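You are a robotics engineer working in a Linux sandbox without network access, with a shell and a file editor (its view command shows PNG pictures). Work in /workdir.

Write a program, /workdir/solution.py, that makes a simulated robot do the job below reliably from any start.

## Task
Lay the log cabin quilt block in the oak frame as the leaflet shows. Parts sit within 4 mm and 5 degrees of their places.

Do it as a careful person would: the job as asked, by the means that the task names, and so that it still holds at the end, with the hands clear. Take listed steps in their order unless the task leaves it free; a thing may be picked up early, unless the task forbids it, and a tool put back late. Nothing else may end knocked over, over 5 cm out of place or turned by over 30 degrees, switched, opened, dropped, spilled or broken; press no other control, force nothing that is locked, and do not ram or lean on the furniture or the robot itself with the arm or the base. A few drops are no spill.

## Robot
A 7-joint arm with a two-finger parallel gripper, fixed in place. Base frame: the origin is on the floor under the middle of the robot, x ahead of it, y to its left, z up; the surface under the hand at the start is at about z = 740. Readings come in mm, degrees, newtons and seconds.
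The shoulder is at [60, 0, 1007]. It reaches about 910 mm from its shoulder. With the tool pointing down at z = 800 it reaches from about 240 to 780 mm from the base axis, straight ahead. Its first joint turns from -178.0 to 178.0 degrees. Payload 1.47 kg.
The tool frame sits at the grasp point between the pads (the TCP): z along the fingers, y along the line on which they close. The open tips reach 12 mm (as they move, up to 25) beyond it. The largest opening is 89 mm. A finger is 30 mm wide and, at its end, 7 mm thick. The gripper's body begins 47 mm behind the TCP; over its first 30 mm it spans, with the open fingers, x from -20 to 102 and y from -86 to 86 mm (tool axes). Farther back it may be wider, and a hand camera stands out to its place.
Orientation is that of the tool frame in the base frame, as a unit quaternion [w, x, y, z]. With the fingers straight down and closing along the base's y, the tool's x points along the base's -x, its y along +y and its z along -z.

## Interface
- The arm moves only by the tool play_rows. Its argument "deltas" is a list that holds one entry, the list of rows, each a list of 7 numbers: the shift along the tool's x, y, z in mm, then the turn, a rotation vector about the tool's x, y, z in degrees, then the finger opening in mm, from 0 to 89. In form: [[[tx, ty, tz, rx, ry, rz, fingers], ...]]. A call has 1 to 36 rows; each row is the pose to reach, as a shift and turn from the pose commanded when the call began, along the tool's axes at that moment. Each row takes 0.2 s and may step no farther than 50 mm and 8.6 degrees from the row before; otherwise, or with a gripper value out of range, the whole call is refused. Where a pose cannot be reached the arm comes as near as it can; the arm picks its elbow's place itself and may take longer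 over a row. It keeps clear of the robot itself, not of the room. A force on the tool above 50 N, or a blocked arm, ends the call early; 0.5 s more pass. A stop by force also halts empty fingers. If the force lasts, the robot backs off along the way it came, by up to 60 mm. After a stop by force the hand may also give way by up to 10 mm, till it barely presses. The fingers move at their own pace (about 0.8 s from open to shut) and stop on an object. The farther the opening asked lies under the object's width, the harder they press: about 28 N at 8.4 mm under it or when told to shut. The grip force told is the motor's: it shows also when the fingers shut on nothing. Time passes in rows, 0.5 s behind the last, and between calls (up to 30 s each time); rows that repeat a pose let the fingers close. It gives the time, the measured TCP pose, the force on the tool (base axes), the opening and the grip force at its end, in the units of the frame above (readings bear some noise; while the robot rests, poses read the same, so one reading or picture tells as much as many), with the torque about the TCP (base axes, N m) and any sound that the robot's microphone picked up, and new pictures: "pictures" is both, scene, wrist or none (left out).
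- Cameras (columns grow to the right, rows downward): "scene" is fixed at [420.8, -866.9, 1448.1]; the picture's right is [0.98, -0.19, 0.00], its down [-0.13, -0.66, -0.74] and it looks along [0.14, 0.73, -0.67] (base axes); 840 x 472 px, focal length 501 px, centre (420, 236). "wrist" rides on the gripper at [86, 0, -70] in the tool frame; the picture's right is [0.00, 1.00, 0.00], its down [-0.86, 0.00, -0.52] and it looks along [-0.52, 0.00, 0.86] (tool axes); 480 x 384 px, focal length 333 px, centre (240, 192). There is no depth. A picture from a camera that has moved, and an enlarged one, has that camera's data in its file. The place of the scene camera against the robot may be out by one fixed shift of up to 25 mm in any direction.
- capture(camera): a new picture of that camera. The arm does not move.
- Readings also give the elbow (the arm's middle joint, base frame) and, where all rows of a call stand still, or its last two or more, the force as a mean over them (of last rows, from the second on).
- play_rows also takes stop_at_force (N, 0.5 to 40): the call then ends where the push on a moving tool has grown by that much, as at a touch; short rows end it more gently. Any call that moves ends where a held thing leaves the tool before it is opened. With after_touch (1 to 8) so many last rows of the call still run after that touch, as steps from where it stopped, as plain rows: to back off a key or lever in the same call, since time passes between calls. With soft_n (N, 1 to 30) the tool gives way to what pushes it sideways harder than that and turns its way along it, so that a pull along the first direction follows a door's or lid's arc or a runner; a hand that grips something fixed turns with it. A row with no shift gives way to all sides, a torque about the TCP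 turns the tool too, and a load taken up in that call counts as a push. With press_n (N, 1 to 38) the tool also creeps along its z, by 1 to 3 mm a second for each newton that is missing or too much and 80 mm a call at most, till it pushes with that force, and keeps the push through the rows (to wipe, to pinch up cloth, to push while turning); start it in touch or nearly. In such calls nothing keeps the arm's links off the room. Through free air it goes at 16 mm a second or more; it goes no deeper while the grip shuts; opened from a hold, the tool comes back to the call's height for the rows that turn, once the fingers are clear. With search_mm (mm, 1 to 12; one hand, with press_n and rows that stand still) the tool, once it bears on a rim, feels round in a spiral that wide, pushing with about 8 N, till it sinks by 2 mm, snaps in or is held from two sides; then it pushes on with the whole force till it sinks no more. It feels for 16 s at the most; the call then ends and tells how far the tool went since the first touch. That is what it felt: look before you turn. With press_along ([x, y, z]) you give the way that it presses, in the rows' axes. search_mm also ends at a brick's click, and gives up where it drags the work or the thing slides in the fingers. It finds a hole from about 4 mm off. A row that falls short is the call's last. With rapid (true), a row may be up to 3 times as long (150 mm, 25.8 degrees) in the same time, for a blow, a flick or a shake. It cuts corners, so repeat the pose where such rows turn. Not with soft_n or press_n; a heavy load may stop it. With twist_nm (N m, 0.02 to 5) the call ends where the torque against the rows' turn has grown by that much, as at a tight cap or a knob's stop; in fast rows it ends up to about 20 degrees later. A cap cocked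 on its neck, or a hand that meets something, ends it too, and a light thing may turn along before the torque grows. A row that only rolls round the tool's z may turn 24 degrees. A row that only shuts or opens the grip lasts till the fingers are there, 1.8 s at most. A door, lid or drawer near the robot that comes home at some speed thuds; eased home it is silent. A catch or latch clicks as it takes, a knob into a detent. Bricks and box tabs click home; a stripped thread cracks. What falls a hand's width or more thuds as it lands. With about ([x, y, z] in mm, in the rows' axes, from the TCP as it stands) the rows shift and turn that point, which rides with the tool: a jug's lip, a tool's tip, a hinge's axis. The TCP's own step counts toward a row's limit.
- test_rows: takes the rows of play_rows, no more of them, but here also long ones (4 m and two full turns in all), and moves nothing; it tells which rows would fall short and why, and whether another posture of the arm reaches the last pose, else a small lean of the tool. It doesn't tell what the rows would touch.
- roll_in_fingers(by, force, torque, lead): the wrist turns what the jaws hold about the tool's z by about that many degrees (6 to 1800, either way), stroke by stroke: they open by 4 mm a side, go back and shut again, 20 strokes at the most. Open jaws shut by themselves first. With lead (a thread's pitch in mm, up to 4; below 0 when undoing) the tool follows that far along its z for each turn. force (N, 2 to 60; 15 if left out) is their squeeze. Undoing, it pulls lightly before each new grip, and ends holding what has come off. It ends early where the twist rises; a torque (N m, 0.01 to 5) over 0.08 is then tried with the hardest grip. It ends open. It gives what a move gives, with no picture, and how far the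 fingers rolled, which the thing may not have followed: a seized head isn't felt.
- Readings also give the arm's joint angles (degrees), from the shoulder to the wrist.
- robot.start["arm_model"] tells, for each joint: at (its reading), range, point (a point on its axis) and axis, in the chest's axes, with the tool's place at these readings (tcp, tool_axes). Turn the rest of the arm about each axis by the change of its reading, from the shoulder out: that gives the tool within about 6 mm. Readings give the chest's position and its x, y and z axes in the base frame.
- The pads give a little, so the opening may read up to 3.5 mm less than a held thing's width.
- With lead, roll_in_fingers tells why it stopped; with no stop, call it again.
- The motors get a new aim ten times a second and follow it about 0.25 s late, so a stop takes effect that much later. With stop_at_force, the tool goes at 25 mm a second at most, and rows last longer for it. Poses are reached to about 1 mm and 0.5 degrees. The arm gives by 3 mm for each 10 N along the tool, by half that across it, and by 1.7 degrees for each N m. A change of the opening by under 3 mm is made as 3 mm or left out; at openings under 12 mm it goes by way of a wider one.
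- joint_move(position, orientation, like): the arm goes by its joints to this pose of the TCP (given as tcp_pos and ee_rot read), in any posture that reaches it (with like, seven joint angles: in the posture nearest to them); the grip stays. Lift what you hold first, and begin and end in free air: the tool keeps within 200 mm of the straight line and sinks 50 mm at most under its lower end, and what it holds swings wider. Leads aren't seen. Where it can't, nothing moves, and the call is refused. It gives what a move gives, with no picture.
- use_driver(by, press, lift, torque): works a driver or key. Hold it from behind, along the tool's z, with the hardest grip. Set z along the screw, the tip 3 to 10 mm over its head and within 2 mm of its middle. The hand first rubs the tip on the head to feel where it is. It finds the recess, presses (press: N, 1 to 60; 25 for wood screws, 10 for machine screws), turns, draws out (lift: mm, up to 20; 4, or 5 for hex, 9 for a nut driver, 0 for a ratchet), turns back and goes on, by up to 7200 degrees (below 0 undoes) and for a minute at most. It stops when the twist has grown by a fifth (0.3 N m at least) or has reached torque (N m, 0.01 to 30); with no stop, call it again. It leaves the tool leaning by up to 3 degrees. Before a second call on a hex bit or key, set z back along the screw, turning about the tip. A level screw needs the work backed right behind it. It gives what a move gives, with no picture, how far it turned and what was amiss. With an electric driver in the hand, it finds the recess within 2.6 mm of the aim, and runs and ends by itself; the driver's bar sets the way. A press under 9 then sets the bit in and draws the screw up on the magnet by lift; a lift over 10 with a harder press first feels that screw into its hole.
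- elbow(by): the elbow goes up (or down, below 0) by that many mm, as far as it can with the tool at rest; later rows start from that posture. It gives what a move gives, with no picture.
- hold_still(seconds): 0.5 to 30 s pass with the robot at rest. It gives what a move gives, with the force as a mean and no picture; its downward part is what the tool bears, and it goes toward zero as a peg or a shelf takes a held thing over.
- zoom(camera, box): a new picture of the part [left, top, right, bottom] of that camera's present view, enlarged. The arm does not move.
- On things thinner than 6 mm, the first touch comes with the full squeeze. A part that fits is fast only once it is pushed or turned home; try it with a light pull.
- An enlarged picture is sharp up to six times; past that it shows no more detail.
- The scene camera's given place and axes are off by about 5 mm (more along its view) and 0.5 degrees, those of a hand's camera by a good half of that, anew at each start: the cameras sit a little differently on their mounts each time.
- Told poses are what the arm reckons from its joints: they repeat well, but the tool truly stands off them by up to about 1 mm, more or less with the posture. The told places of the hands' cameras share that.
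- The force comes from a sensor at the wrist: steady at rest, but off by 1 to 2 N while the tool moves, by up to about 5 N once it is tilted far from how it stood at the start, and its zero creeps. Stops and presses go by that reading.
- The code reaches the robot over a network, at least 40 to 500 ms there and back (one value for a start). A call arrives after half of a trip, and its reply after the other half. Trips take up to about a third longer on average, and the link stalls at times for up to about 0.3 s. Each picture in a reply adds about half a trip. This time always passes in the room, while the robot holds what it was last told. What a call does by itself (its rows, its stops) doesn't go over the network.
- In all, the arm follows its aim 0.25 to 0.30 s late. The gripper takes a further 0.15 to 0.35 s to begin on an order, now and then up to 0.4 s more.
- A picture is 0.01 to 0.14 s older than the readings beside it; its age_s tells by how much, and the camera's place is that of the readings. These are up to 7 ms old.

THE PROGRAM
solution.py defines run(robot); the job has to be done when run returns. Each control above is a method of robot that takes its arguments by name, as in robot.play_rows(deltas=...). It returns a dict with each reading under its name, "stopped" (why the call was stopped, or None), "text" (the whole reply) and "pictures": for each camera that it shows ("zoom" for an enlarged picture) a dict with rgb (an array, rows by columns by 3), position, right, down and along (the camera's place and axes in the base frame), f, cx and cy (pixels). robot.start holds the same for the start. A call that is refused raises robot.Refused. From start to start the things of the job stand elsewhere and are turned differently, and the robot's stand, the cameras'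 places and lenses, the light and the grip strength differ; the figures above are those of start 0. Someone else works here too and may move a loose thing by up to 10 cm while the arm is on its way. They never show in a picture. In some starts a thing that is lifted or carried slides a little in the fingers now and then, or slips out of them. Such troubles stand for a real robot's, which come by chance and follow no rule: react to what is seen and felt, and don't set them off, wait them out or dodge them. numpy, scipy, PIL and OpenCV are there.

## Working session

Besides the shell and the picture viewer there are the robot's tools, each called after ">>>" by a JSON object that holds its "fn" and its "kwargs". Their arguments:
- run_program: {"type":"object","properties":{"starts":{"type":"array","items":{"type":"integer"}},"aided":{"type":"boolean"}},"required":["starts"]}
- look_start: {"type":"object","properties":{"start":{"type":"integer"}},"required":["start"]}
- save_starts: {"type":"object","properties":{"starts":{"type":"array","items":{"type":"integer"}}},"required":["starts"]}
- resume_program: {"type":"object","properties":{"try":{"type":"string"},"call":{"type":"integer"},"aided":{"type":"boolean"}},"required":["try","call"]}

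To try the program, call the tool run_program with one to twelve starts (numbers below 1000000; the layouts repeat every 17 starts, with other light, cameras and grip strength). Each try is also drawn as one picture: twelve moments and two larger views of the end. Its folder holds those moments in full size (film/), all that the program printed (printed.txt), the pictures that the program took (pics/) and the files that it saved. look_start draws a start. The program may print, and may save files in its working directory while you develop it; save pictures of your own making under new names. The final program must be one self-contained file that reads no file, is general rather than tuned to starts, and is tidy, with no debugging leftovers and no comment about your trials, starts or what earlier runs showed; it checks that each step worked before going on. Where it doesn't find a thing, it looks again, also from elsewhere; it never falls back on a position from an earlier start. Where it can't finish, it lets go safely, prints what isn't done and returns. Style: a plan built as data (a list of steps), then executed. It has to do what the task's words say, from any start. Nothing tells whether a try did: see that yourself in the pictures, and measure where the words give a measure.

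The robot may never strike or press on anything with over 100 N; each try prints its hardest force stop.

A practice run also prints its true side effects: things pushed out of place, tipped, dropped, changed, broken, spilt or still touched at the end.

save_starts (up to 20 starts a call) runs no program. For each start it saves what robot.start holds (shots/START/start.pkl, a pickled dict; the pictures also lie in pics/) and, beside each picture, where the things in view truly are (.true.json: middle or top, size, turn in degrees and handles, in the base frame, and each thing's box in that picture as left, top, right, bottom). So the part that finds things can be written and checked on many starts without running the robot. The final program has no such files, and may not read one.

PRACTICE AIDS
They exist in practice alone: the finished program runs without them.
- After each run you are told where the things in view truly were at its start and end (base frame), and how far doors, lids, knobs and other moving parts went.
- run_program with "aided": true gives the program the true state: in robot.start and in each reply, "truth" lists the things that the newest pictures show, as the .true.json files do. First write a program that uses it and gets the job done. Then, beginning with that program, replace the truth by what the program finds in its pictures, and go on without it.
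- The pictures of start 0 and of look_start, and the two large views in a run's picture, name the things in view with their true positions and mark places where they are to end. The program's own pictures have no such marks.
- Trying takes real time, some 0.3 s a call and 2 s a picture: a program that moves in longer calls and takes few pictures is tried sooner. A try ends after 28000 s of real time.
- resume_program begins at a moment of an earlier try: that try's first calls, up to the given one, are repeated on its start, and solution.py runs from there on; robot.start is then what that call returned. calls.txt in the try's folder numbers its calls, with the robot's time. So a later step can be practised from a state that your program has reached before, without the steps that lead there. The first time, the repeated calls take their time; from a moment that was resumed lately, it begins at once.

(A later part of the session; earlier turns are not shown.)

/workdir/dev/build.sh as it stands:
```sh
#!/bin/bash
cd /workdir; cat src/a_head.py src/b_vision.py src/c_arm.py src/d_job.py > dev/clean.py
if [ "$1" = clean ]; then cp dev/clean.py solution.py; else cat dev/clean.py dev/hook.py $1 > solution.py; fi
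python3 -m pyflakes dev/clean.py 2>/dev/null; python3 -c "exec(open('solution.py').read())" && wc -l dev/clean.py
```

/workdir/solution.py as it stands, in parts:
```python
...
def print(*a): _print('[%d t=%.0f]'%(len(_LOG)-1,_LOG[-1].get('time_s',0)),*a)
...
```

>>> {"fn": "run_program", "kwargs": {"starts": [4002], "aided": true}}

```text
start 4002: the program ran to its end; ended at 65 s after 24 calls; force stops 0; side effects: none; picture: runs/027_start4002/film.png
truly, at the start (base frame, mm): red square middle [579.0, -484.0, 748.0], turned -34.0 degrees; short yellow strip middle [408.0, 164.0, 748.0], turned 1.0 degrees; long yellow strip middle [563.0, -424.0, 748.0], turned 3.0 degrees; short teal strip middle [486.0, 65.0, 748.0], turned 30.0 degrees; long teal strip middle [739.0, -281.0, 748.0], turned -19.0 degrees; short white strip middle [876.0, 268.0, 748.0], turned 22.0 degrees; long white strip middle [701.0, 144.0, 748.0], turned -25.0 degrees; short green strip middle [518.0, 305.0, 748.0], turned -2.0 degrees; long green strip middle [754.0, -356.0, 748.0], turned 18.0 degrees; short pink strip middle [546.0, -381.0, 748.0], turned -2.0 degrees; long pink strip middle [773.0, -420.0, 748.0], turned -3.0 degrees; short blue strip middle [533.0, 164.0, 748.0], turned 3.0 degrees; long blue strip middle [658.0, 229.0, 748.0], turned 14.0 degrees; short orange strip middle [512.0, -292.0, 748.0], turned 18.0 degrees; long orange strip middle [713.0, 78.0, 748.0], turned -4.0 degrees; oak frame middle [648.0, -100.0, 750.0], turned -90.0 degrees
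truly, at the end (base frame, mm): red square middle [579.0, -484.0, 748.0], turned -34.0 degrees; short yellow strip middle [408.0, 164.0, 748.0], turned 1.0 degrees; long yellow strip middle [563.0, -424.0, 748.0], turned 3.0 degrees; short teal strip middle [486.0, 65.0, 748.0], turned 30.0 degrees; long teal strip middle [739.0, -281.0, 748.0], turned -19.0 degrees; short white strip middle [793.0, 300.0, 748.0], turned 24.0 degrees; long white strip middle [701.0, 144.0, 748.0], turned -25.0 degrees; short green strip middle [518.0, 305.0, 748.0], turned -2.0 degrees; long green strip middle [754.0, -356.0, 748.0], turned 18.0 degrees; short pink strip middle [546.0, -381.0, 748.0], turned -2.0 degrees; long pink strip middle [773.0, -420.0, 748.0], turned -3.0 degrees; short blue strip middle [533.0, 164.0, 748.0], turned 3.0 degrees; long blue strip middle [658.0, 229.0, 748.0], turned 14.0 degrees; short orange strip middle [512.0, -292.0, 748.0], turned 18.0 degrees; long orange strip middle [713.0, 78.0, 748.0], turned -4.0 degrees; leaflet middle [930.0, 6.0, 873.0], turned -92.0 degrees
[12 t=38] before [875.4 268.5 748.1] 22
[18 t=55] after [803.7 238.3 748.1] 22
[23 t=63] Stopped: the fingers did not close on it as planned. Not done: lay the long orange strip; lay the short orange strip; lay the long blue strip; lay the short blue strip; lay the long pink strip; lay the short pink strip; lay the long green strip; lay the short green strip; lay the long white strip; lay the short white strip; lay the long teal strip; lay the short teal strip; lay the long yellow strip; lay the short yellow strip; lay the red square; check the block
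```

```bash
cd /workdir && python3 dev/lg.py 027_start4002 18 25 "short white" | cut -c1-140; dev/build.sh clean; python3 - <<'EOF'
import re
s=open('/workdir/solution.py').read()
print(max(len(l) for l in s.splitlines()))
import ast
t=ast.parse(s)
names=[n.name for n in ast.walk(t) if isinstance(n,(ast.FunctionDef,ast.ClassDef))]+[x.id for n in t.body if isinstance(n,ast.Assign) for x in ast.walk(n.targets[0]) if isinstance(x,ast.Name)]
print([n for n in names if len(re.findall(r'\b'+n+r'\b',s))<2])
EOF
cp -r src dev/src_v4
```

```text
18 travel/go 6 P 794.6 235.6 905.9 17.7 20.2 0.1 F -0.4 0.6 -0.8 w 88.9  805.0 238.0 748.0 22.0 0
19 travel/go 3 P 777.2 227.7 834.1 22.2 18.0 0.1 F -0.3 0.8 -0.6 w 69.5  805.0 238.0 748.0 22.0 0
20 pick/go 4  777.0 227.5 798.8 22.6 18.2 0.1 F -0.1 0.6 -0.5 w 33.4 
21 pick/feel 7  777.9 227.1 772.7 22.4 18.1 -0.4 F -0.3 0.5 -0.6 w 33.4 
22 pick/go 2  777.9 227.1 772.8 22.4 18.0 -0.4 F -0.2 0.5 -0.6 w 0.0 
23 pick/go 1  777.9 227.1 772.8 22.4 18.0 -0.4 F -0.2 0.5 -0.7 w 33.8 
24 back_off/rise_to 5  778.0 226.9 813.9 22.4 18.1 -0.4 F -0.1 0.6 -0.6 w 33.8 
1437 dev/clean.py
120
['run']
```

```bash
cd /workdir && cat src/a_head.py src/b_vision.py src/c_arm.py src/d_job.py | cmp - solution.py && echo "solution.py is the clean build" && wc -l solution.py && grep -n -i -E "truth|open\(|pickle|debug|TODO|start [0-9]|trial|hook" solution.py; tail -14 solution.py; ls runs | sed 's/.*start//' | sort -n | uniq | tr '\n' ' '
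```

```text
solution.py is the clean build
1437 solution.py

def run(robot):
    job = Job(robot)
    plan = [("find the frame and the parts", job.find_things, ())]
    plan += [(f"lay the {part.name}", job.lay, (part,)) for part in PARTS]
    plan += [("check the block", job.check_block, ())]
    for done, (_, step, arguments) in enumerate(plan):
        try:
            step(*arguments)
        except (Stuck, Setback) as trouble:
            print(f"Stopped: {trouble}. Not done: " + "; ".join(title for title, _, _ in plan[done:]))
            job.give_up()
            return
    print("The block is laid.")
0 1 2 3 4 5 6 7 8 9 10 11 12 13 14 15 16 101 102 103 104 105 106 107 108 109 110 2001 2002 2003 2004 2005 2006 2007 2008 2009 2010 2011 2012 3001 3002 3003 3004 3005 3006 3007 3008 3009 3010 3011 3012 4001 4002 4003 4004 4005 4006 4007 4008 4009 4010 4011 
```

>>> {"fn": "run_program", "kwargs": {"starts": [5001,5002,5003,5004,5005,5006,5007,5008,5009,5010,5011,5012]}}

```text
start 5001: the program ran to its end; ended at 864 s after 358 calls; force stops 0; side effects: none; picture: runs/028_start5001/film.png
truly, at the start (base frame, mm): red square middle [449.0, -435.0, 748.0], turned -28.0 degrees; short yellow strip middle [487.0, 227.0, 748.0], turned -36.0 degrees; long yellow strip middle [540.0, -427.0, 748.0], turned -22.0 degrees; short teal strip middle [657.0, 89.0, 748.0], turned 11.0 degrees; long teal strip middle [767.0, -299.0, 748.0], turned -1.0 degrees; short white strip middle [693.0, 330.0, 748.0], turned -21.0 degrees; long white strip middle [758.0, 140.0, 748.0], turned -15.0 degrees; short green strip middle [569.0, 313.0, 748.0], turned -26.0 degrees; long green strip middle [730.0, -376.0, 748.0], turned 5.0 degrees; short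 pink strip middle [463.0, -353.0, 748.0], turned -14.0 degrees; long pink strip middle [713.0, -454.0, 748.0], turned -24.0 degrees; short blue strip middle [511.0, 149.0, 748.0], turned 12.0 degrees; long blue strip middle [661.0, 224.0, 748.0], turned 5.0 degrees; short orange strip middle [579.0, -277.0, 748.0], turned -6.0 degrees; long orange strip middle [794.0, 74.0, 748.0], turned 5.0 degrees; oak frame middle [648.0, -100.0, 750.0], turned -90.0 degrees
truly, at the end (base frame, mm): red square middle [619.0, -92.0, 760.0], turned 0.0 degrees; short yellow strip middle [621.0, -122.0, 760.0], turned 0.0 degrees; long yellow strip middle [651.0, -102.0, 760.0], turned -90.0 degrees; short teal strip middle [631.0, -60.0, 760.0], turned 0.0 degrees; long teal strip middle [589.0, -91.0, 760.0], turned -90.0 degrees; short white strip middle [621.0, -142.0, 760.0], turned 0.0 degrees; long white strip middle [671.0, -101.0, 760.0], turned -90.0 degrees; short green strip middle [630.0, -40.0, 760.0], turned 0.0 degrees; long green strip middle [570.0, -91.0, 760.0], turned -90.0 degrees; short pink strip middle [621.0, -162.0, 760.0], turned 0.0 degrees; long pink strip middle [691.0, -101.0, 760.0], turned -90.0 degrees; short blue strip middle [630.0, -20.0, 760.0], turned 0.0 degrees; long blue strip middle [550.0, -91.0, 760.0], turned -90.0 degrees; short orange strip middle [621.0, -181.0, 760.0], turned 0.0 degrees; long orange strip middle [711.0, -101.0, 760.0], turned -90.0 degrees; oak frame middle [648.0, -101.0, 750.0], turned -90.0 degrees
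The block is laid.

start 5002: the program ran to its end; ended at 753 s after 358 calls; force stops 0; side effects: none; picture: runs/028_start5002/film.png
truly, at the start (base frame, mm): red square middle [455.0, -366.0, 748.0], turned -14.0 degrees; short yellow strip middle [423.0, 213.0, 748.0], turned 25.0 degrees; long yellow strip middle [590.0, -437.0, 748.0], turned 5.0 degrees; short teal strip middle [449.0, 49.0, 748.0], turned 14.0 degrees; long teal strip middle [762.0, -262.0, 748.0], turned 4.0 degrees; short white strip middle [808.0, 294.0, 748.0], turned 5.0 degrees; long white strip middle [732.0, 154.0, 748.0], turned -2.0 degrees; short green strip middle [596.0, 310.0, 748.0], turned -19.0 degrees; long green strip middle [728.0, -358.0, 748.0], turned -5.0 degrees; short pink strip middle [574.0, -360.0, 748.0], turned 13.0 degrees; long pink strip middle [736.0, -441.0, 748.0], turned 28.0 degrees; short blue strip middle [472.0, 137.0, 748.0], turned -5.0 degrees; long blue strip middle [662.0, 213.0, 748.0], turned -13.0 degrees; short orange strip middle [518.0, -282.0, 748.0], turned -22.0 degrees; long orange strip middle [709.0, 110.0, 748.0], turned -4.0 degrees; oak frame middle [648.0, -100.0, 750.0], turned -90.0 degrees
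truly, at the end (base frame, mm): red square middle [622.0, -91.0, 760.0], turned 1.0 degrees; short yellow strip middle [621.0, -121.0, 760.0], turned 0.0 degrees; long yellow strip middle [652.0, -100.0, 760.0], turned -91.0 degrees; short teal strip middle [632.0, -59.0, 760.0], turned 0.0 degrees; long teal strip middle [590.0, -90.0, 760.0], turned -90.0 degrees; short white strip middle [622.0, -140.0, 760.0], turned 0.0 degrees; long white strip middle [672.0, -100.0, 760.0], turned -90.0 degrees; short green strip middle [632.0, -39.0, 760.0], turned 0.0 degrees; long green strip middle [570.0, -90.0, 760.0], turned -90.0 degrees; short pink strip middle [622.0, -160.0, 760.0], turned 0.0 degrees; long pink strip middle [692.0, -100.0, 760.0], turned -90.0 degrees; short blue strip middle [632.0, -19.0, 760.0], turned 0.0 degrees; long blue strip middle [550.0, -90.0, 760.0], turned -90.0 degrees; short orange strip middle [621.0, -180.0, 760.0], turned 0.0 degrees; long orange strip middle [711.0, -100.0, 760.0], turned -90.0 degrees; oak frame middle [648.0, -99.0, 750.0], turned -90.0 degrees
The block is laid.

start 5003: the program ran to its end; ended at 839 s after 389 calls; force stops 0; side effects: none; picture: runs/028_start5003/film.png
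truly, at the start (base frame, mm): red square middle [463.0, -484.0, 748.0], turned -19.0 degrees; short yellow strip middle [408.0, 116.0, 748.0], turned 33.0 degrees; long yellow strip middle [469.0, -411.0, 748.0], turned -10.0 degrees; short teal strip middle [452.0, -10.0, 748.0], turned 39.0 degrees; long teal strip middle [742.0, -259.0, 748.0], turned -4.0 degrees; short white strip middle [674.0, 333.0, 748.0], turned 36.0 degrees; long white strip middle [769.0, 152.0, 748.0], turned 1.0 degrees; short green strip middle [490.0, 284.0, 748.0], turned 18.0 degrees; long green strip middle [724.0, -365.0, 748.0], turned 2.0 degrees; short pink strip middle [486.0, -331.0, 748.0], turned 35.0 degrees; long pink strip middle [747.0, -431.0, 748.0], turned -15.0 degrees; short blue strip middle [590.0, 160.0, 748.0], turned 3.0 degrees; long blue strip middle [715.0, 210.0, 748.0], turned -7.0 degrees; short orange strip middle [529.0, -256.0, 748.0], turned 0.0 degrees; long orange strip middle [718.0, 110.0, 748.0], turned 3.0 degrees
truly, at the end (base frame, mm): red square middle [622.0, -89.0, 760.0], turned 0.0 degrees; short yellow strip middle [621.0, -120.0, 760.0], turned 0.0 degrees; long yellow strip middle [652.0, -100.0, 760.0], turned -90.0 degrees; short teal strip middle [632.0, -58.0, 760.0], turned 0.0 degrees; long teal strip middle [590.0, -90.0, 760.0], turned -90.0 degrees; short white strip middle [622.0, -140.0, 760.0], turned 0.0 degrees; long white strip middle [672.0, -100.0, 760.0], turned -90.0 degrees; short green strip middle [631.0, -39.0, 760.0], turned 0.0 degrees; long green strip middle [570.0, -89.0, 760.0], turned -90.0 degrees; short pink strip middle [622.0, -160.0, 760.0], turned 0.0 degrees; long pink strip middle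 [692.0, -100.0, 760.0], turned -90.0 degrees; short blue strip middle [631.0, -19.0, 760.0], turned 0.0 degrees; long blue strip middle [551.0, -90.0, 760.0], turned -90.0 degrees; short orange strip middle [622.0, -180.0, 760.0], turned 0.0 degrees; long orange strip middle [712.0, -99.0, 760.0], turned -90.0 degrees; oak frame middle [649.0, -99.0, 750.0], turned -90.0 degrees
short orange strip: it did not go down into its place; trying again
The block is laid.

start 5004: the program ran to its end; ended at 780 s after 361 calls; force stops 0; side effects: none; picture: runs/028_start5004/film.png
truly, at the start (base frame, mm): red square middle [478.0, -482.0, 748.0], turned 6.0 degrees; short yellow strip middle [557.0, 229.0, 748.0], turned 23.0 degrees; long yellow strip middle [422.0, -308.0, 748.0], turned -27.0 degrees; short teal strip middle [544.0, 84.0, 748.0], turned -1.0 degrees; long teal strip middle [751.0, -307.0, 748.0], turned -11.0 degrees; short white strip middle [754.0, 264.0, 748.0], turned -10.0 degrees; long white strip middle [700.0, 157.0, 748.0], turned -14.0 degrees; short green strip middle [570.0, 324.0, 748.0], turned -26.0 degrees; long green strip middle [807.0, -355.0, 748.0], turned -1.0 degrees; short pink strip middle [607.0, -357.0, 748.0], turned -1.0 degrees; long pink strip middle [703.0, -399.0, 748.0], turned -1.0 degrees; short blue strip middle [548.0, 143.0, 748.0], turned 2.0 degrees; long blue strip middle [689.0, 214.0, 748.0], turned 5.0 degrees; short orange strip middle [593.0, -301.0, 748.0], turned -3.0 degrees; long orange strip middle [699.0, 70.0, 748.0], turned 10.0 degrees
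truly, at the end (base frame, mm): red square middle [620.0, -90.0, 760.0], turned 89.0 degrees; short yellow strip middle [621.0, -121.0, 760.0], turned 0.0 degrees; long yellow strip middle [651.0, -100.0, 760.0], turned -90.0 degrees; short teal strip middle [631.0, -59.0, 760.0], turned 0.0 degrees; long teal strip middle [589.0, -90.0, 760.0], turned -90.0 degrees; short white strip middle [620.0, -141.0, 760.0], turned 0.0 degrees; long white strip middle [671.0, -100.0, 760.0], turned -90.0 degrees; short green strip middle [630.0, -39.0, 760.0], turned 0.0 degrees; long green strip middle [569.0, -90.0, 760.0], turned -90.0 degrees; short pink strip middle [621.0, -160.0, 760.0], turned 0.0 degrees; long pink strip middle [691.0, -100.0, 760.0], turned -90.0 degrees; short blue strip middle [630.0, -19.0, 760.0], turned 0.0 degrees; long blue strip middle [549.0, -90.0, 760.0], turned -90.0 degrees; short orange strip middle [620.0, -180.0, 760.0], turned 0.0 degrees; long orange strip middle [710.0, -100.0, 760.0], turned -90.0 degrees; oak frame middle [647.0, -100.0, 750.0], turned -90.0 degrees
The block is laid.

start 5005: the program ran to its end; ended at 944 s after 391 calls; force stops 0; side effects: none; picture: runs/028_start5005/film.png
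truly, at the start (base frame, mm): red square middle [579.0, -484.0, 748.0], turned -34.0 degrees; short yellow strip middle [408.0, 164.0, 748.0], turned 1.0 degrees; long yellow strip middle [563.0, -424.0, 748.0], turned 3.0 degrees; short teal strip middle [486.0, 65.0, 748.0], turned 30.0 degrees; long teal strip middle [739.0, -281.0, 748.0], turned -19.0 degrees; short white strip middle [876.0, 268.0, 748.0], turned 22.0 degrees; long white strip middle [701.0, 144.0, 748.0], turned -25.0 degrees; short green strip middle [518.0, 305.0, 748.0], turned -2.0 degrees; long green strip middle [754.0, -356.0, 748.0], turned 18.0 degrees; short pink strip middle [546.0, -381.0, 748.0], turned -2.0 degrees; long pink strip middle [773.0, -420.0, 748.0], turned -3.0 degrees; short blue strip middle [533.0, 164.0, 748.0], turned 3.0 degrees; long blue strip middle [658.0, 229.0, 748.0], turned 14.0 degrees; short orange strip middle [512.0, -292.0, 748.0], turned 18.0 degrees; long orange strip middle [713.0, 78.0, 748.0], turned -4.0 degrees
truly, at the end (base frame, mm): red square middle [620.0, -89.0, 760.0], turned 0.0 degrees; short yellow strip middle [622.0, -121.0, 760.0], turned 0.0 degrees; long yellow strip middle [652.0, -101.0, 760.0], turned -90.0 degrees; short teal strip middle [631.0, -59.0, 760.0], turned 0.0 degrees; long teal strip middle [590.0, -90.0, 760.0], turned -90.0 degrees; short white strip middle [621.0, -141.0, 760.0], turned 0.0 degrees; long white strip middle [671.0, -101.0, 760.0], turned -90.0 degrees; short green strip middle [631.0, -39.0, 760.0], turned 0.0 degrees; long green strip middle [570.0, -91.0, 760.0], turned -90.0 degrees; short pink strip middle [621.0, -161.0, 760.0], turned 0.0 degrees; long pink strip middle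 [691.0, -101.0, 760.0], turned -90.0 degrees; short blue strip middle [631.0, -20.0, 760.0], turned 0.0 degrees; long blue strip middle [550.0, -90.0, 760.0], turned -90.0 degrees; short orange strip middle [621.0, -181.0, 760.0], turned 0.0 degrees; long orange strip middle [711.0, -100.0, 760.0], turned -90.0 degrees; oak frame middle [648.0, -100.0, 750.0], turned -90.0 degrees
short orange strip: it slipped out of the fingers; trying again
short white strip: the arm did not get there (out of reach); trying again
short white strip: the fingers did not close on it as planned; trying again
The block is laid.

start 5006: the program ran to its end; ended at 839 s after 395 calls; force stops 0; side effects: none; picture: runs/028_start5006/film.png
truly, at the start (base frame, mm): red square middle [523.0, -492.0, 748.0], turned -13.0 degrees; short yellow strip middle [511.0, 171.0, 748.0], turned -3.0 degrees; long yellow strip middle [657.0, -405.0, 748.0], turned 32.0 degrees; short teal strip middle [636.0, 148.0, 748.0], turned 22.0 degrees; long teal strip middle [760.0, -254.0, 748.0], turned 19.0 degrees; long white strip middle [756.0, 137.0, 748.0], turned 11.0 degrees; short green strip middle [439.0, 242.0, 748.0], turned -2.0 degrees; long green strip middle [738.0, -331.0, 748.0], turned 6.0 degrees; short pink strip middle [524.0, -348.0, 748.0], turned -9.0 degrees; long pink strip middle [779.0, -439.0, 748.0], turned 35.0 degrees; short blue strip middle [505.0, 132.0, 748.0], turned -2.0 degrees; long blue strip middle [669.0, 243.0, 748.0], turned 4.0 degrees; short orange strip middle [563.0, -289.0, 748.0], turned 6.0 degrees; long orange strip middle [707.0, 75.0, 748.0], turned 10.0 degrees; oak frame middle [648.0, -100.0, 750.0], turned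 -90.0 degrees
truly, at the end (base frame, mm): red square middle [621.0, -91.0, 760.0], turned -1.0 degrees; short yellow strip middle [622.0, -122.0, 760.0], turned 0.0 degrees; long yellow strip middle [652.0, -102.0, 760.0], turned -90.0 degrees; short teal strip middle [632.0, -60.0, 760.0], turned 0.0 degrees; long teal strip middle [590.0, -92.0, 760.0], turned -90.0 degrees; short white strip middle [622.0, -142.0, 760.0], turned 0.0 degrees; long white strip middle [672.0, -101.0, 760.0], turned -90.0 degrees; short green strip middle [632.0, -40.0, 760.0], turned 0.0 degrees; long green strip middle [570.0, -91.0, 760.0], turned -90.0 degrees; short pink strip middle [622.0, -162.0, 760.0], turned 0.0 degrees; long pink strip middle [692.0, -101.0, 760.0], turned -90.0 degrees; short blue strip middle [631.0, -20.0, 760.0], turned 0.0 degrees; long blue strip middle [550.0, -91.0, 760.0], turned -90.0 degrees; short orange strip middle [621.0, -181.0, 760.0], turned 0.0 degrees; long orange strip middle [711.0, -101.0, 760.0], turned -90.0 degrees; oak frame middle [648.0, -101.0, 750.0], turned -90.0 degrees
long blue strip: it slipped out of the fingers; trying again
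long blue strip: the fingers did not close on it as planned; trying again
The block is laid.

start 5007: the program ran to its end; ended at 765 s after 367 calls; force stops 0; side effects: none; picture: runs/028_start5007/film.png
truly, at the start (base frame, mm): red square middle [481.0, -471.0, 748.0], turned 9.0 degrees; short yellow strip middle [517.0, 221.0, 748.0], turned -20.0 degrees; long yellow strip middle [571.0, -404.0, 748.0], turned 1.0 degrees; short teal strip middle [454.0, 49.0, 748.0], turned -11.0 degrees; long teal strip middle [740.0, -275.0, 748.0], turned 0.0 degrees; short white strip middle [776.0, 293.0, 748.0], turned -26.0 degrees; long white strip middle [721.0, 155.0, 748.0], turned 0.0 degrees; short green strip middle [639.0, 328.0, 748.0], turned -33.0 degrees; long green strip middle [767.0, -345.0, 748.0], turned 20.0 degrees; short pink strip middle [550.0, -354.0, 748.0], turned -5.0 degrees; long pink strip middle [748.0, -453.0, 748.0], turned 28.0 degrees; short blue strip middle [508.0, 151.0, 748.0], turned -11.0 degrees; long blue strip middle [681.0, 200.0, 748.0], turned 6.0 degrees; short orange strip middle [577.0, -290.0, 748.0], turned 3.0 degrees; long orange strip middle [696.0, 82.0, 748.0], turned 25.0 degrees
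truly, at the end (base frame, mm): red square middle [620.0, -91.0, 760.0], turned 92.0 degrees; short yellow strip middle [621.0, -122.0, 760.0], turned 0.0 degrees; long yellow strip middle [651.0, -101.0, 760.0], turned -90.0 degrees; short teal strip middle [630.0, -60.0, 760.0], turned 0.0 degrees; long teal strip middle [589.0, -91.0, 760.0], turned -90.0 degrees; short white strip middle [621.0, -141.0, 760.0], turned 0.0 degrees; long white strip middle [671.0, -101.0, 760.0], turned -90.0 degrees; short green strip middle [630.0, -40.0, 760.0], turned 0.0 degrees; long green strip middle [569.0, -91.0, 760.0], turned -90.0 degrees; short pink strip middle [621.0, -161.0, 760.0], turned 0.0 degrees; long pink strip middle [691.0, -100.0, 760.0], turned -90.0 degrees; short blue strip middle [630.0, -20.0, 760.0], turned 0.0 degrees; long blue strip middle [550.0, -91.0, 760.0], turned -90.0 degrees; short orange strip middle [621.0, -181.0, 760.0], turned 0.0 degrees; long orange strip middle [711.0, -100.0, 760.0], turned -90.0 degrees; oak frame middle [648.0, -100.0, 750.0], turned -90.0 degrees
short blue strip: the fingers met something on the way down; trying again
The block is laid.

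start 5008: the program ran to its end; ended at 775 s after 362 calls; force stops 0; side effects: none; picture: runs/028_start5008/film.png
truly, at the start (base frame, mm): red square middle [469.0, -477.0, 748.0], turned -40.0 degrees; short yellow strip middle [639.0, 155.0, 748.0], turned -32.0 degrees; long yellow strip middle [580.0, -460.0, 748.0], turned -20.0 degrees; short teal strip middle [566.0, 90.0, 748.0], turned -18.0 degrees; long teal strip middle [718.0, -292.0, 748.0], turned 5.0 degrees; short white strip middle [723.0, 150.0, 748.0], turned 18.0 degrees; long white strip middle [868.0, 130.0, 748.0], turned -11.0 degrees; short green strip middle [450.0, 266.0, 748.0], turned -16.0 degrees; long green strip middle [716.0, -365.0, 748.0], turned 14.0 degrees; short pink strip middle [496.0, -365.0, 748.0], turned -3.0 degrees; long pink strip middle [697.0, -427.0, 748.0], turned 3.0 degrees; short blue strip middle [527.0, 161.0, 748.0], turned 1.0 degrees; long blue strip middle [717.0, 240.0, 748.0], turned 1.0 degrees; short orange strip middle [528.0, -305.0, 748.0], turned -1.0 degrees; long orange strip middle [703.0, 68.0, 748.0], turned -13.0 degrees; oak frame middle [648.0, -100.0, 750.0], turned -90.0 degrees
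truly, at the end (base frame, mm): red square middle [620.0, -90.0, 760.0], turned 0.0 degrees; short yellow strip middle [621.0, -120.0, 760.0], turned 0.0 degrees; long yellow strip middle [652.0, -100.0, 760.0], turned -90.0 degrees; short teal strip middle [631.0, -59.0, 760.0], turned -1.0 degrees; long teal strip middle [590.0, -89.0, 760.0], turned -90.0 degrees; short white strip middle [622.0, -140.0, 760.0], turned 0.0 degrees; long white strip middle [672.0, -100.0, 760.0], turned -90.0 degrees; short green strip middle [631.0, -39.0, 760.0], turned 0.0 degrees; long green strip middle [570.0, -89.0, 760.0], turned -90.0 degrees; short pink strip middle [621.0, -160.0, 760.0], turned 0.0 degrees; long pink strip middle [692.0, -100.0, 760.0], turned -90.0 degrees; short blue strip middle [631.0, -19.0, 760.0], turned 0.0 degrees; long blue strip middle [550.0, -89.0, 760.0], turned -90.0 degrees; short orange strip middle [621.0, -180.0, 760.0], turned 0.0 degrees; long orange strip middle [711.0, -99.0, 760.0], turned -90.0 degrees; oak frame middle [648.0, -99.0, 750.0], turned -90.0 degrees
The block is laid.

start 5009: the program ran to its end; ended at 959 s after 417 calls; force stops 0; side effects: none; picture: runs/028_start5009/film.png
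truly, at the start (base frame, mm): red square middle [664.0, -377.0, 748.0], turned -16.0 degrees; short yellow strip middle [531.0, 213.0, 748.0], turned -21.0 degrees; long yellow strip middle [571.0, -411.0, 748.0], turned -16.0 degrees; short teal strip middle [489.0, 96.0, 748.0], turned 23.0 degrees; long teal strip middle [759.0, -299.0, 748.0], turned -2.0 degrees; short white strip middle [846.0, 232.0, 748.0], turned 9.0 degrees; long white strip middle [684.0, 167.0, 748.0], turned -8.0 degrees; short green strip middle [517.0, 294.0, 748.0], turned 30.0 degrees; long green strip middle [805.0, -354.0, 748.0], turned -1.0 degrees; short pink strip middle [554.0, -324.0, 748.0], turned 14.0 degrees; long pink strip middle [792.0, -428.0, 748.0], turned 14.0 degrees; short blue strip middle [499.0, 156.0, 748.0], turned 11.0 degrees; long blue strip middle [680.0, 225.0, 748.0], turned -5.0 degrees; short orange strip middle [600.0, -258.0, 748.0], turned 1.0 degrees; long orange strip middle [716.0, 89.0, 748.0], turned 12.0 degrees; oak frame middle [648.0, -100.0, 750.0], turned -90.0 degrees
truly, at the end (base frame, mm): red square middle [621.0, -92.0, 760.0], turned 0.0 degrees; short yellow strip middle [622.0, -122.0, 760.0], turned 0.0 degrees; long yellow strip middle [652.0, -102.0, 760.0], turned -90.0 degrees; short teal strip middle [631.0, -60.0, 760.0], turned 0.0 degrees; long teal strip middle [590.0, -92.0, 760.0], turned -90.0 degrees; short white strip middle [622.0, -142.0, 760.0], turned 0.0 degrees; long white strip middle [672.0, -101.0, 760.0], turned -90.0 degrees; short green strip middle [631.0, -40.0, 760.0], turned 0.0 degrees; long green strip middle [570.0, -92.0, 760.0], turned -90.0 degrees; short pink strip middle [622.0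, -162.0, 760.0], turned 0.0 degrees; long pink strip middle [692.0, -102.0, 760.0], turned -90.0 degrees; short blue strip middle [631.0, -20.0, 760.0], turned 0.0 degrees; long blue strip middle [550.0, -91.0, 760.0], turned -90.0 degrees; short orange strip middle [621.0, -181.0, 760.0], turned 0.0 degrees; long orange strip middle [711.0, -101.0, 760.0], turned -90.0 degrees; oak frame middle [648.0, -101.0, 750.0], turned -90.0 degrees
short green strip: it slipped out of the fingers; trying again
long white strip: the fingers did not close on it as planned; trying again
long yellow strip: it slipped out of the fingers; trying again
short yellow strip: it slipped out of the fingers; trying again
The block is laid.

start 5010: the program ran to its end; ended at 753 s after 347 calls; force stops 0; side effects: none; picture: runs/028_start5010/film.png
truly, at the start (base frame, mm): red square middle [478.0, -491.0, 748.0], turned -23.0 degrees; short yellow strip middle [475.0, 117.0, 748.0], turned 29.0 degrees; long yellow strip middle [449.0, -403.0, 748.0], turned 10.0 degrees; short teal strip middle [443.0, 28.0, 748.0], turned 26.0 degrees; long teal strip middle [699.0, -279.0, 748.0], turned 17.0 degrees; short white strip middle [777.0, 310.0, 748.0], turned -1.0 degrees; long white strip middle [750.0, 155.0, 748.0], turned 0.0 degrees; short green strip middle [575.0, 309.0, 748.0], turned -27.0 degrees; long green strip middle [726.0, -353.0, 748.0], turned -7.0 degrees; short pink strip middle [572.0, -357.0, 748.0], turned -11.0 degrees; long pink strip middle [806.0, -412.0, 748.0], turned -12.0 degrees; short blue strip middle [591.0, 143.0, 748.0], turned 2.0 degrees; long blue strip middle [684.0, 209.0, 748.0], turned 14.0 degrees; short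 orange strip middle [563.0, -288.0, 748.0], turned 16.0 degrees; long orange strip middle [729.0, 97.0, 748.0], turned -4.0 degrees; oak frame middle [648.0, -100.0, 750.0], turned -90.0 degrees
truly, at the end (base frame, mm): red square middle [620.0, -89.0, 760.0], turned 0.0 degrees; short yellow strip middle [621.0, -121.0, 760.0], turned 0.0 degrees; long yellow strip middle [651.0, -100.0, 760.0], turned -90.0 degrees; short teal strip middle [630.0, -59.0, 760.0], turned 0.0 degrees; long teal strip middle [589.0, -90.0, 760.0], turned -90.0 degrees; short white strip middle [621.0, -141.0, 760.0], turned 0.0 degrees; long white strip middle [671.0, -100.0, 760.0], turned -90.0 degrees; short green strip middle [630.0, -39.0, 760.0], turned 0.0 degrees; long green strip middle [569.0, -90.0, 760.0], turned -90.0 degrees; short pink strip middle [620.0, -160.0, 760.0], turned 0.0 degrees; long pink strip middle [690.0, -100.0, 760.0], turned -90.0 degrees; short blue strip middle [629.0, -19.0, 760.0], turned 0.0 degrees; long blue strip middle [549.0, -90.0, 760.0], turned -90.0 degrees; short orange strip middle [620.0, -180.0, 760.0], turned 0.0 degrees; long orange strip middle [710.0, -100.0, 760.0], turned -90.0 degrees; oak frame middle [647.0, -100.0, 750.0], turned -90.0 degrees
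The block is laid.

start 5011: the program ran to its end; ended at 954 s after 369 calls; force stops 0; side effects: none; picture: runs/028_start5011/film.png
truly, at the start (base frame, mm): red square middle [456.0, -447.0, 748.0], turned -14.0 degrees; short yellow strip middle [529.0, 263.0, 748.0], turned 37.0 degrees; long yellow strip middle [468.0, -292.0, 748.0], turned -28.0 degrees; short teal strip middle [486.0, 91.0, 748.0], turned -28.0 degrees; long teal strip middle [761.0, -291.0, 748.0], turned 13.0 degrees; short white strip middle [849.0, 235.0, 748.0], turned -27.0 degrees; long white strip middle [738.0, 151.0, 748.0], turned 1.0 degrees; short green strip middle [607.0, 326.0, 748.0], turned -17.0 degrees; long green strip middle [740.0, -348.0, 748.0], turned -3.0 degrees; short pink strip middle [496.0, -354.0, 748.0], turned -3.0 degrees; long pink strip middle [775.0, -416.0, 748.0], turned -17.0 degrees; short blue strip middle [569.0, 159.0, 748.0], turned 1.0 degrees; long blue strip middle [657.0, 220.0, 748.0], turned -16.0 degrees; short orange strip middle [606.0, -271.0, 748.0], turned 24.0 degrees; long orange strip middle [704.0, 94.0, 748.0], turned -12.0 degrees; oak frame middle [648.0, -100.0, 750.0], turned -90.0 degrees
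truly, at the end (base frame, mm): red square middle [620.0, -91.0, 760.0], turned 1.0 degrees; short yellow strip middle [620.0, -122.0, 760.0], turned 0.0 degrees; long yellow strip middle [650.0, -102.0, 760.0], turned -90.0 degrees; short teal strip middle [629.0, -60.0, 760.0], turned 0.0 degrees; long teal strip middle [588.0, -91.0, 760.0], turned -90.0 degrees; short white strip middle [619.0, -142.0, 760.0], turned 0.0 degrees; long white strip middle [670.0, -102.0, 760.0], turned -90.0 degrees; short green strip middle [630.0, -40.0, 760.0], turned 0.0 degrees; long green strip middle [568.0, -91.0, 760.0], turned -90.0 degrees; short pink strip middle [619.0, -162.0, 760.0], turned 0.0 degrees; long pink strip middle [690.0, -101.0, 760.0], turned -90.0 degrees; short blue strip middle [630.0, -20.0, 760.0], turned 0.0 degrees; long blue strip middle [549.0, -91.0, 760.0], turned -90.0 degrees; short orange strip middle [619.0, -181.0, 760.0], turned 0.0 degrees; long orange strip middle [710.0, -101.0, 760.0], turned -90.0 degrees; oak frame middle [647.0, -101.0, 750.0], turned -90.0 degrees
long teal strip: the fingers did not close on it as planned; trying again
The block is laid.

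start 5012: the program ran to its end; ended at 756 s after 347 calls; force stops 0; side effects: none; picture: runs/028_start5012/film.png
truly, at the start (base frame, mm): red square middle [535.0, -524.0, 748.0], turned 3.0 degrees; short yellow strip middle [474.0, 229.0, 748.0], turned 4.0 degrees; long yellow strip middle [483.0, -404.0, 748.0], turned 2.0 degrees; short teal strip middle [563.0, 57.0, 748.0], turned -11.0 degrees; long teal strip middle [695.0, -277.0, 748.0], turned -38.0 degrees; short white strip middle [817.0, 287.0, 748.0], turned -34.0 degrees; long white strip middle [731.0, 175.0, 748.0], turned 4.0 degrees; short green strip middle [501.0, 295.0, 748.0], turned 10.0 degrees; long green strip middle [731.0, -370.0, 748.0], turned 14.0 degrees; short pink strip middle [482.0, -346.0, 748.0], turned -1.0 degrees; long pink strip middle [730.0, -448.0, 748.0], turned -24.0 degrees; short blue strip middle [518.0, 152.0, 748.0], turned -11.0 degrees; long blue strip middle [668.0, 230.0, 748.0], turned 0.0 degrees; short orange strip middle [533.0, -307.0, 748.0], turned 2.0 degrees; long orange strip middle [727.0, 87.0, 748.0], turned 21.0 degrees
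truly, at the end (base frame, mm): red square middle [621.0, -92.0, 760.0], turned -1.0 degrees; short yellow strip middle [621.0, -122.0, 760.0], turned 0.0 degrees; long yellow strip middle [651.0, -101.0, 760.0], turned -90.0 degrees; short teal strip middle [631.0, -60.0, 760.0], turned 0.0 degrees; long teal strip middle [589.0, -91.0, 760.0], turned -90.0 degrees; short white strip middle [621.0, -142.0, 760.0], turned 0.0 degrees; long white strip middle [671.0, -101.0, 760.0], turned -90.0 degrees; short green strip middle [631.0, -40.0, 760.0], turned 0.0 degrees; long green strip middle [569.0, -91.0, 760.0], turned -90.0 degrees; short pink strip middle [621.0, -162.0, 760.0], turned 0.0 degrees; long pink strip middle [691.0, -101.0, 760.0], turned -90.0 degrees; short blue strip middle [630.0, -20.0, 760.0], turned 0.0 degrees; long blue strip middle [550.0, -91.0, 760.0], turned -90.0 degrees; short orange strip middle [620.0, -181.0, 760.0], turned 0.0 degrees; long orange strip middle [711.0, -100.0, 760.0], turned -90.0 degrees; oak frame middle [648.0, -101.0, 750.0], turned -90.0 degrees
The block is laid.
```

View /workdir/runs/028_start5009/film.png

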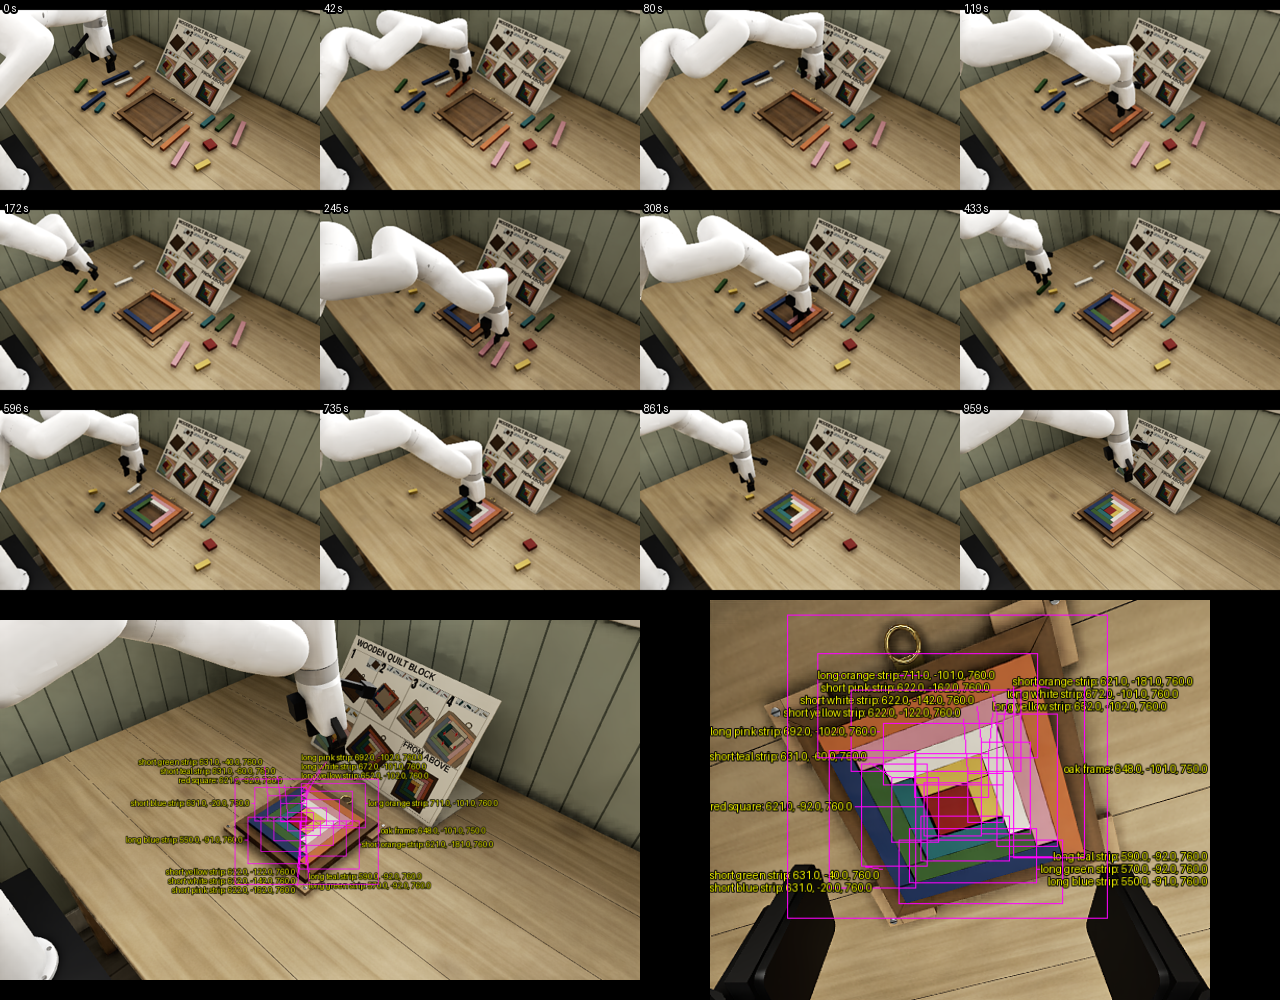

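```bash
cd /workdir && cmp solution.py runs/028_start5009/solution.py && echo "same file as the one tried"; cat runs/028_start50*/printed.txt | sed 's/^[a-z ]*\(strip\|square\): //' | sort | uniq -c
```

```text
same file as the one tried
     12 The block is laid.
      1 it did not go down into its place; trying again
      5 it slipped out of the fingers; trying again
      1 the arm did not get there (out of reach); trying again
      4 the fingers did not close on it as planned; trying again
      1 the fingers met something on the way down; trying again
```

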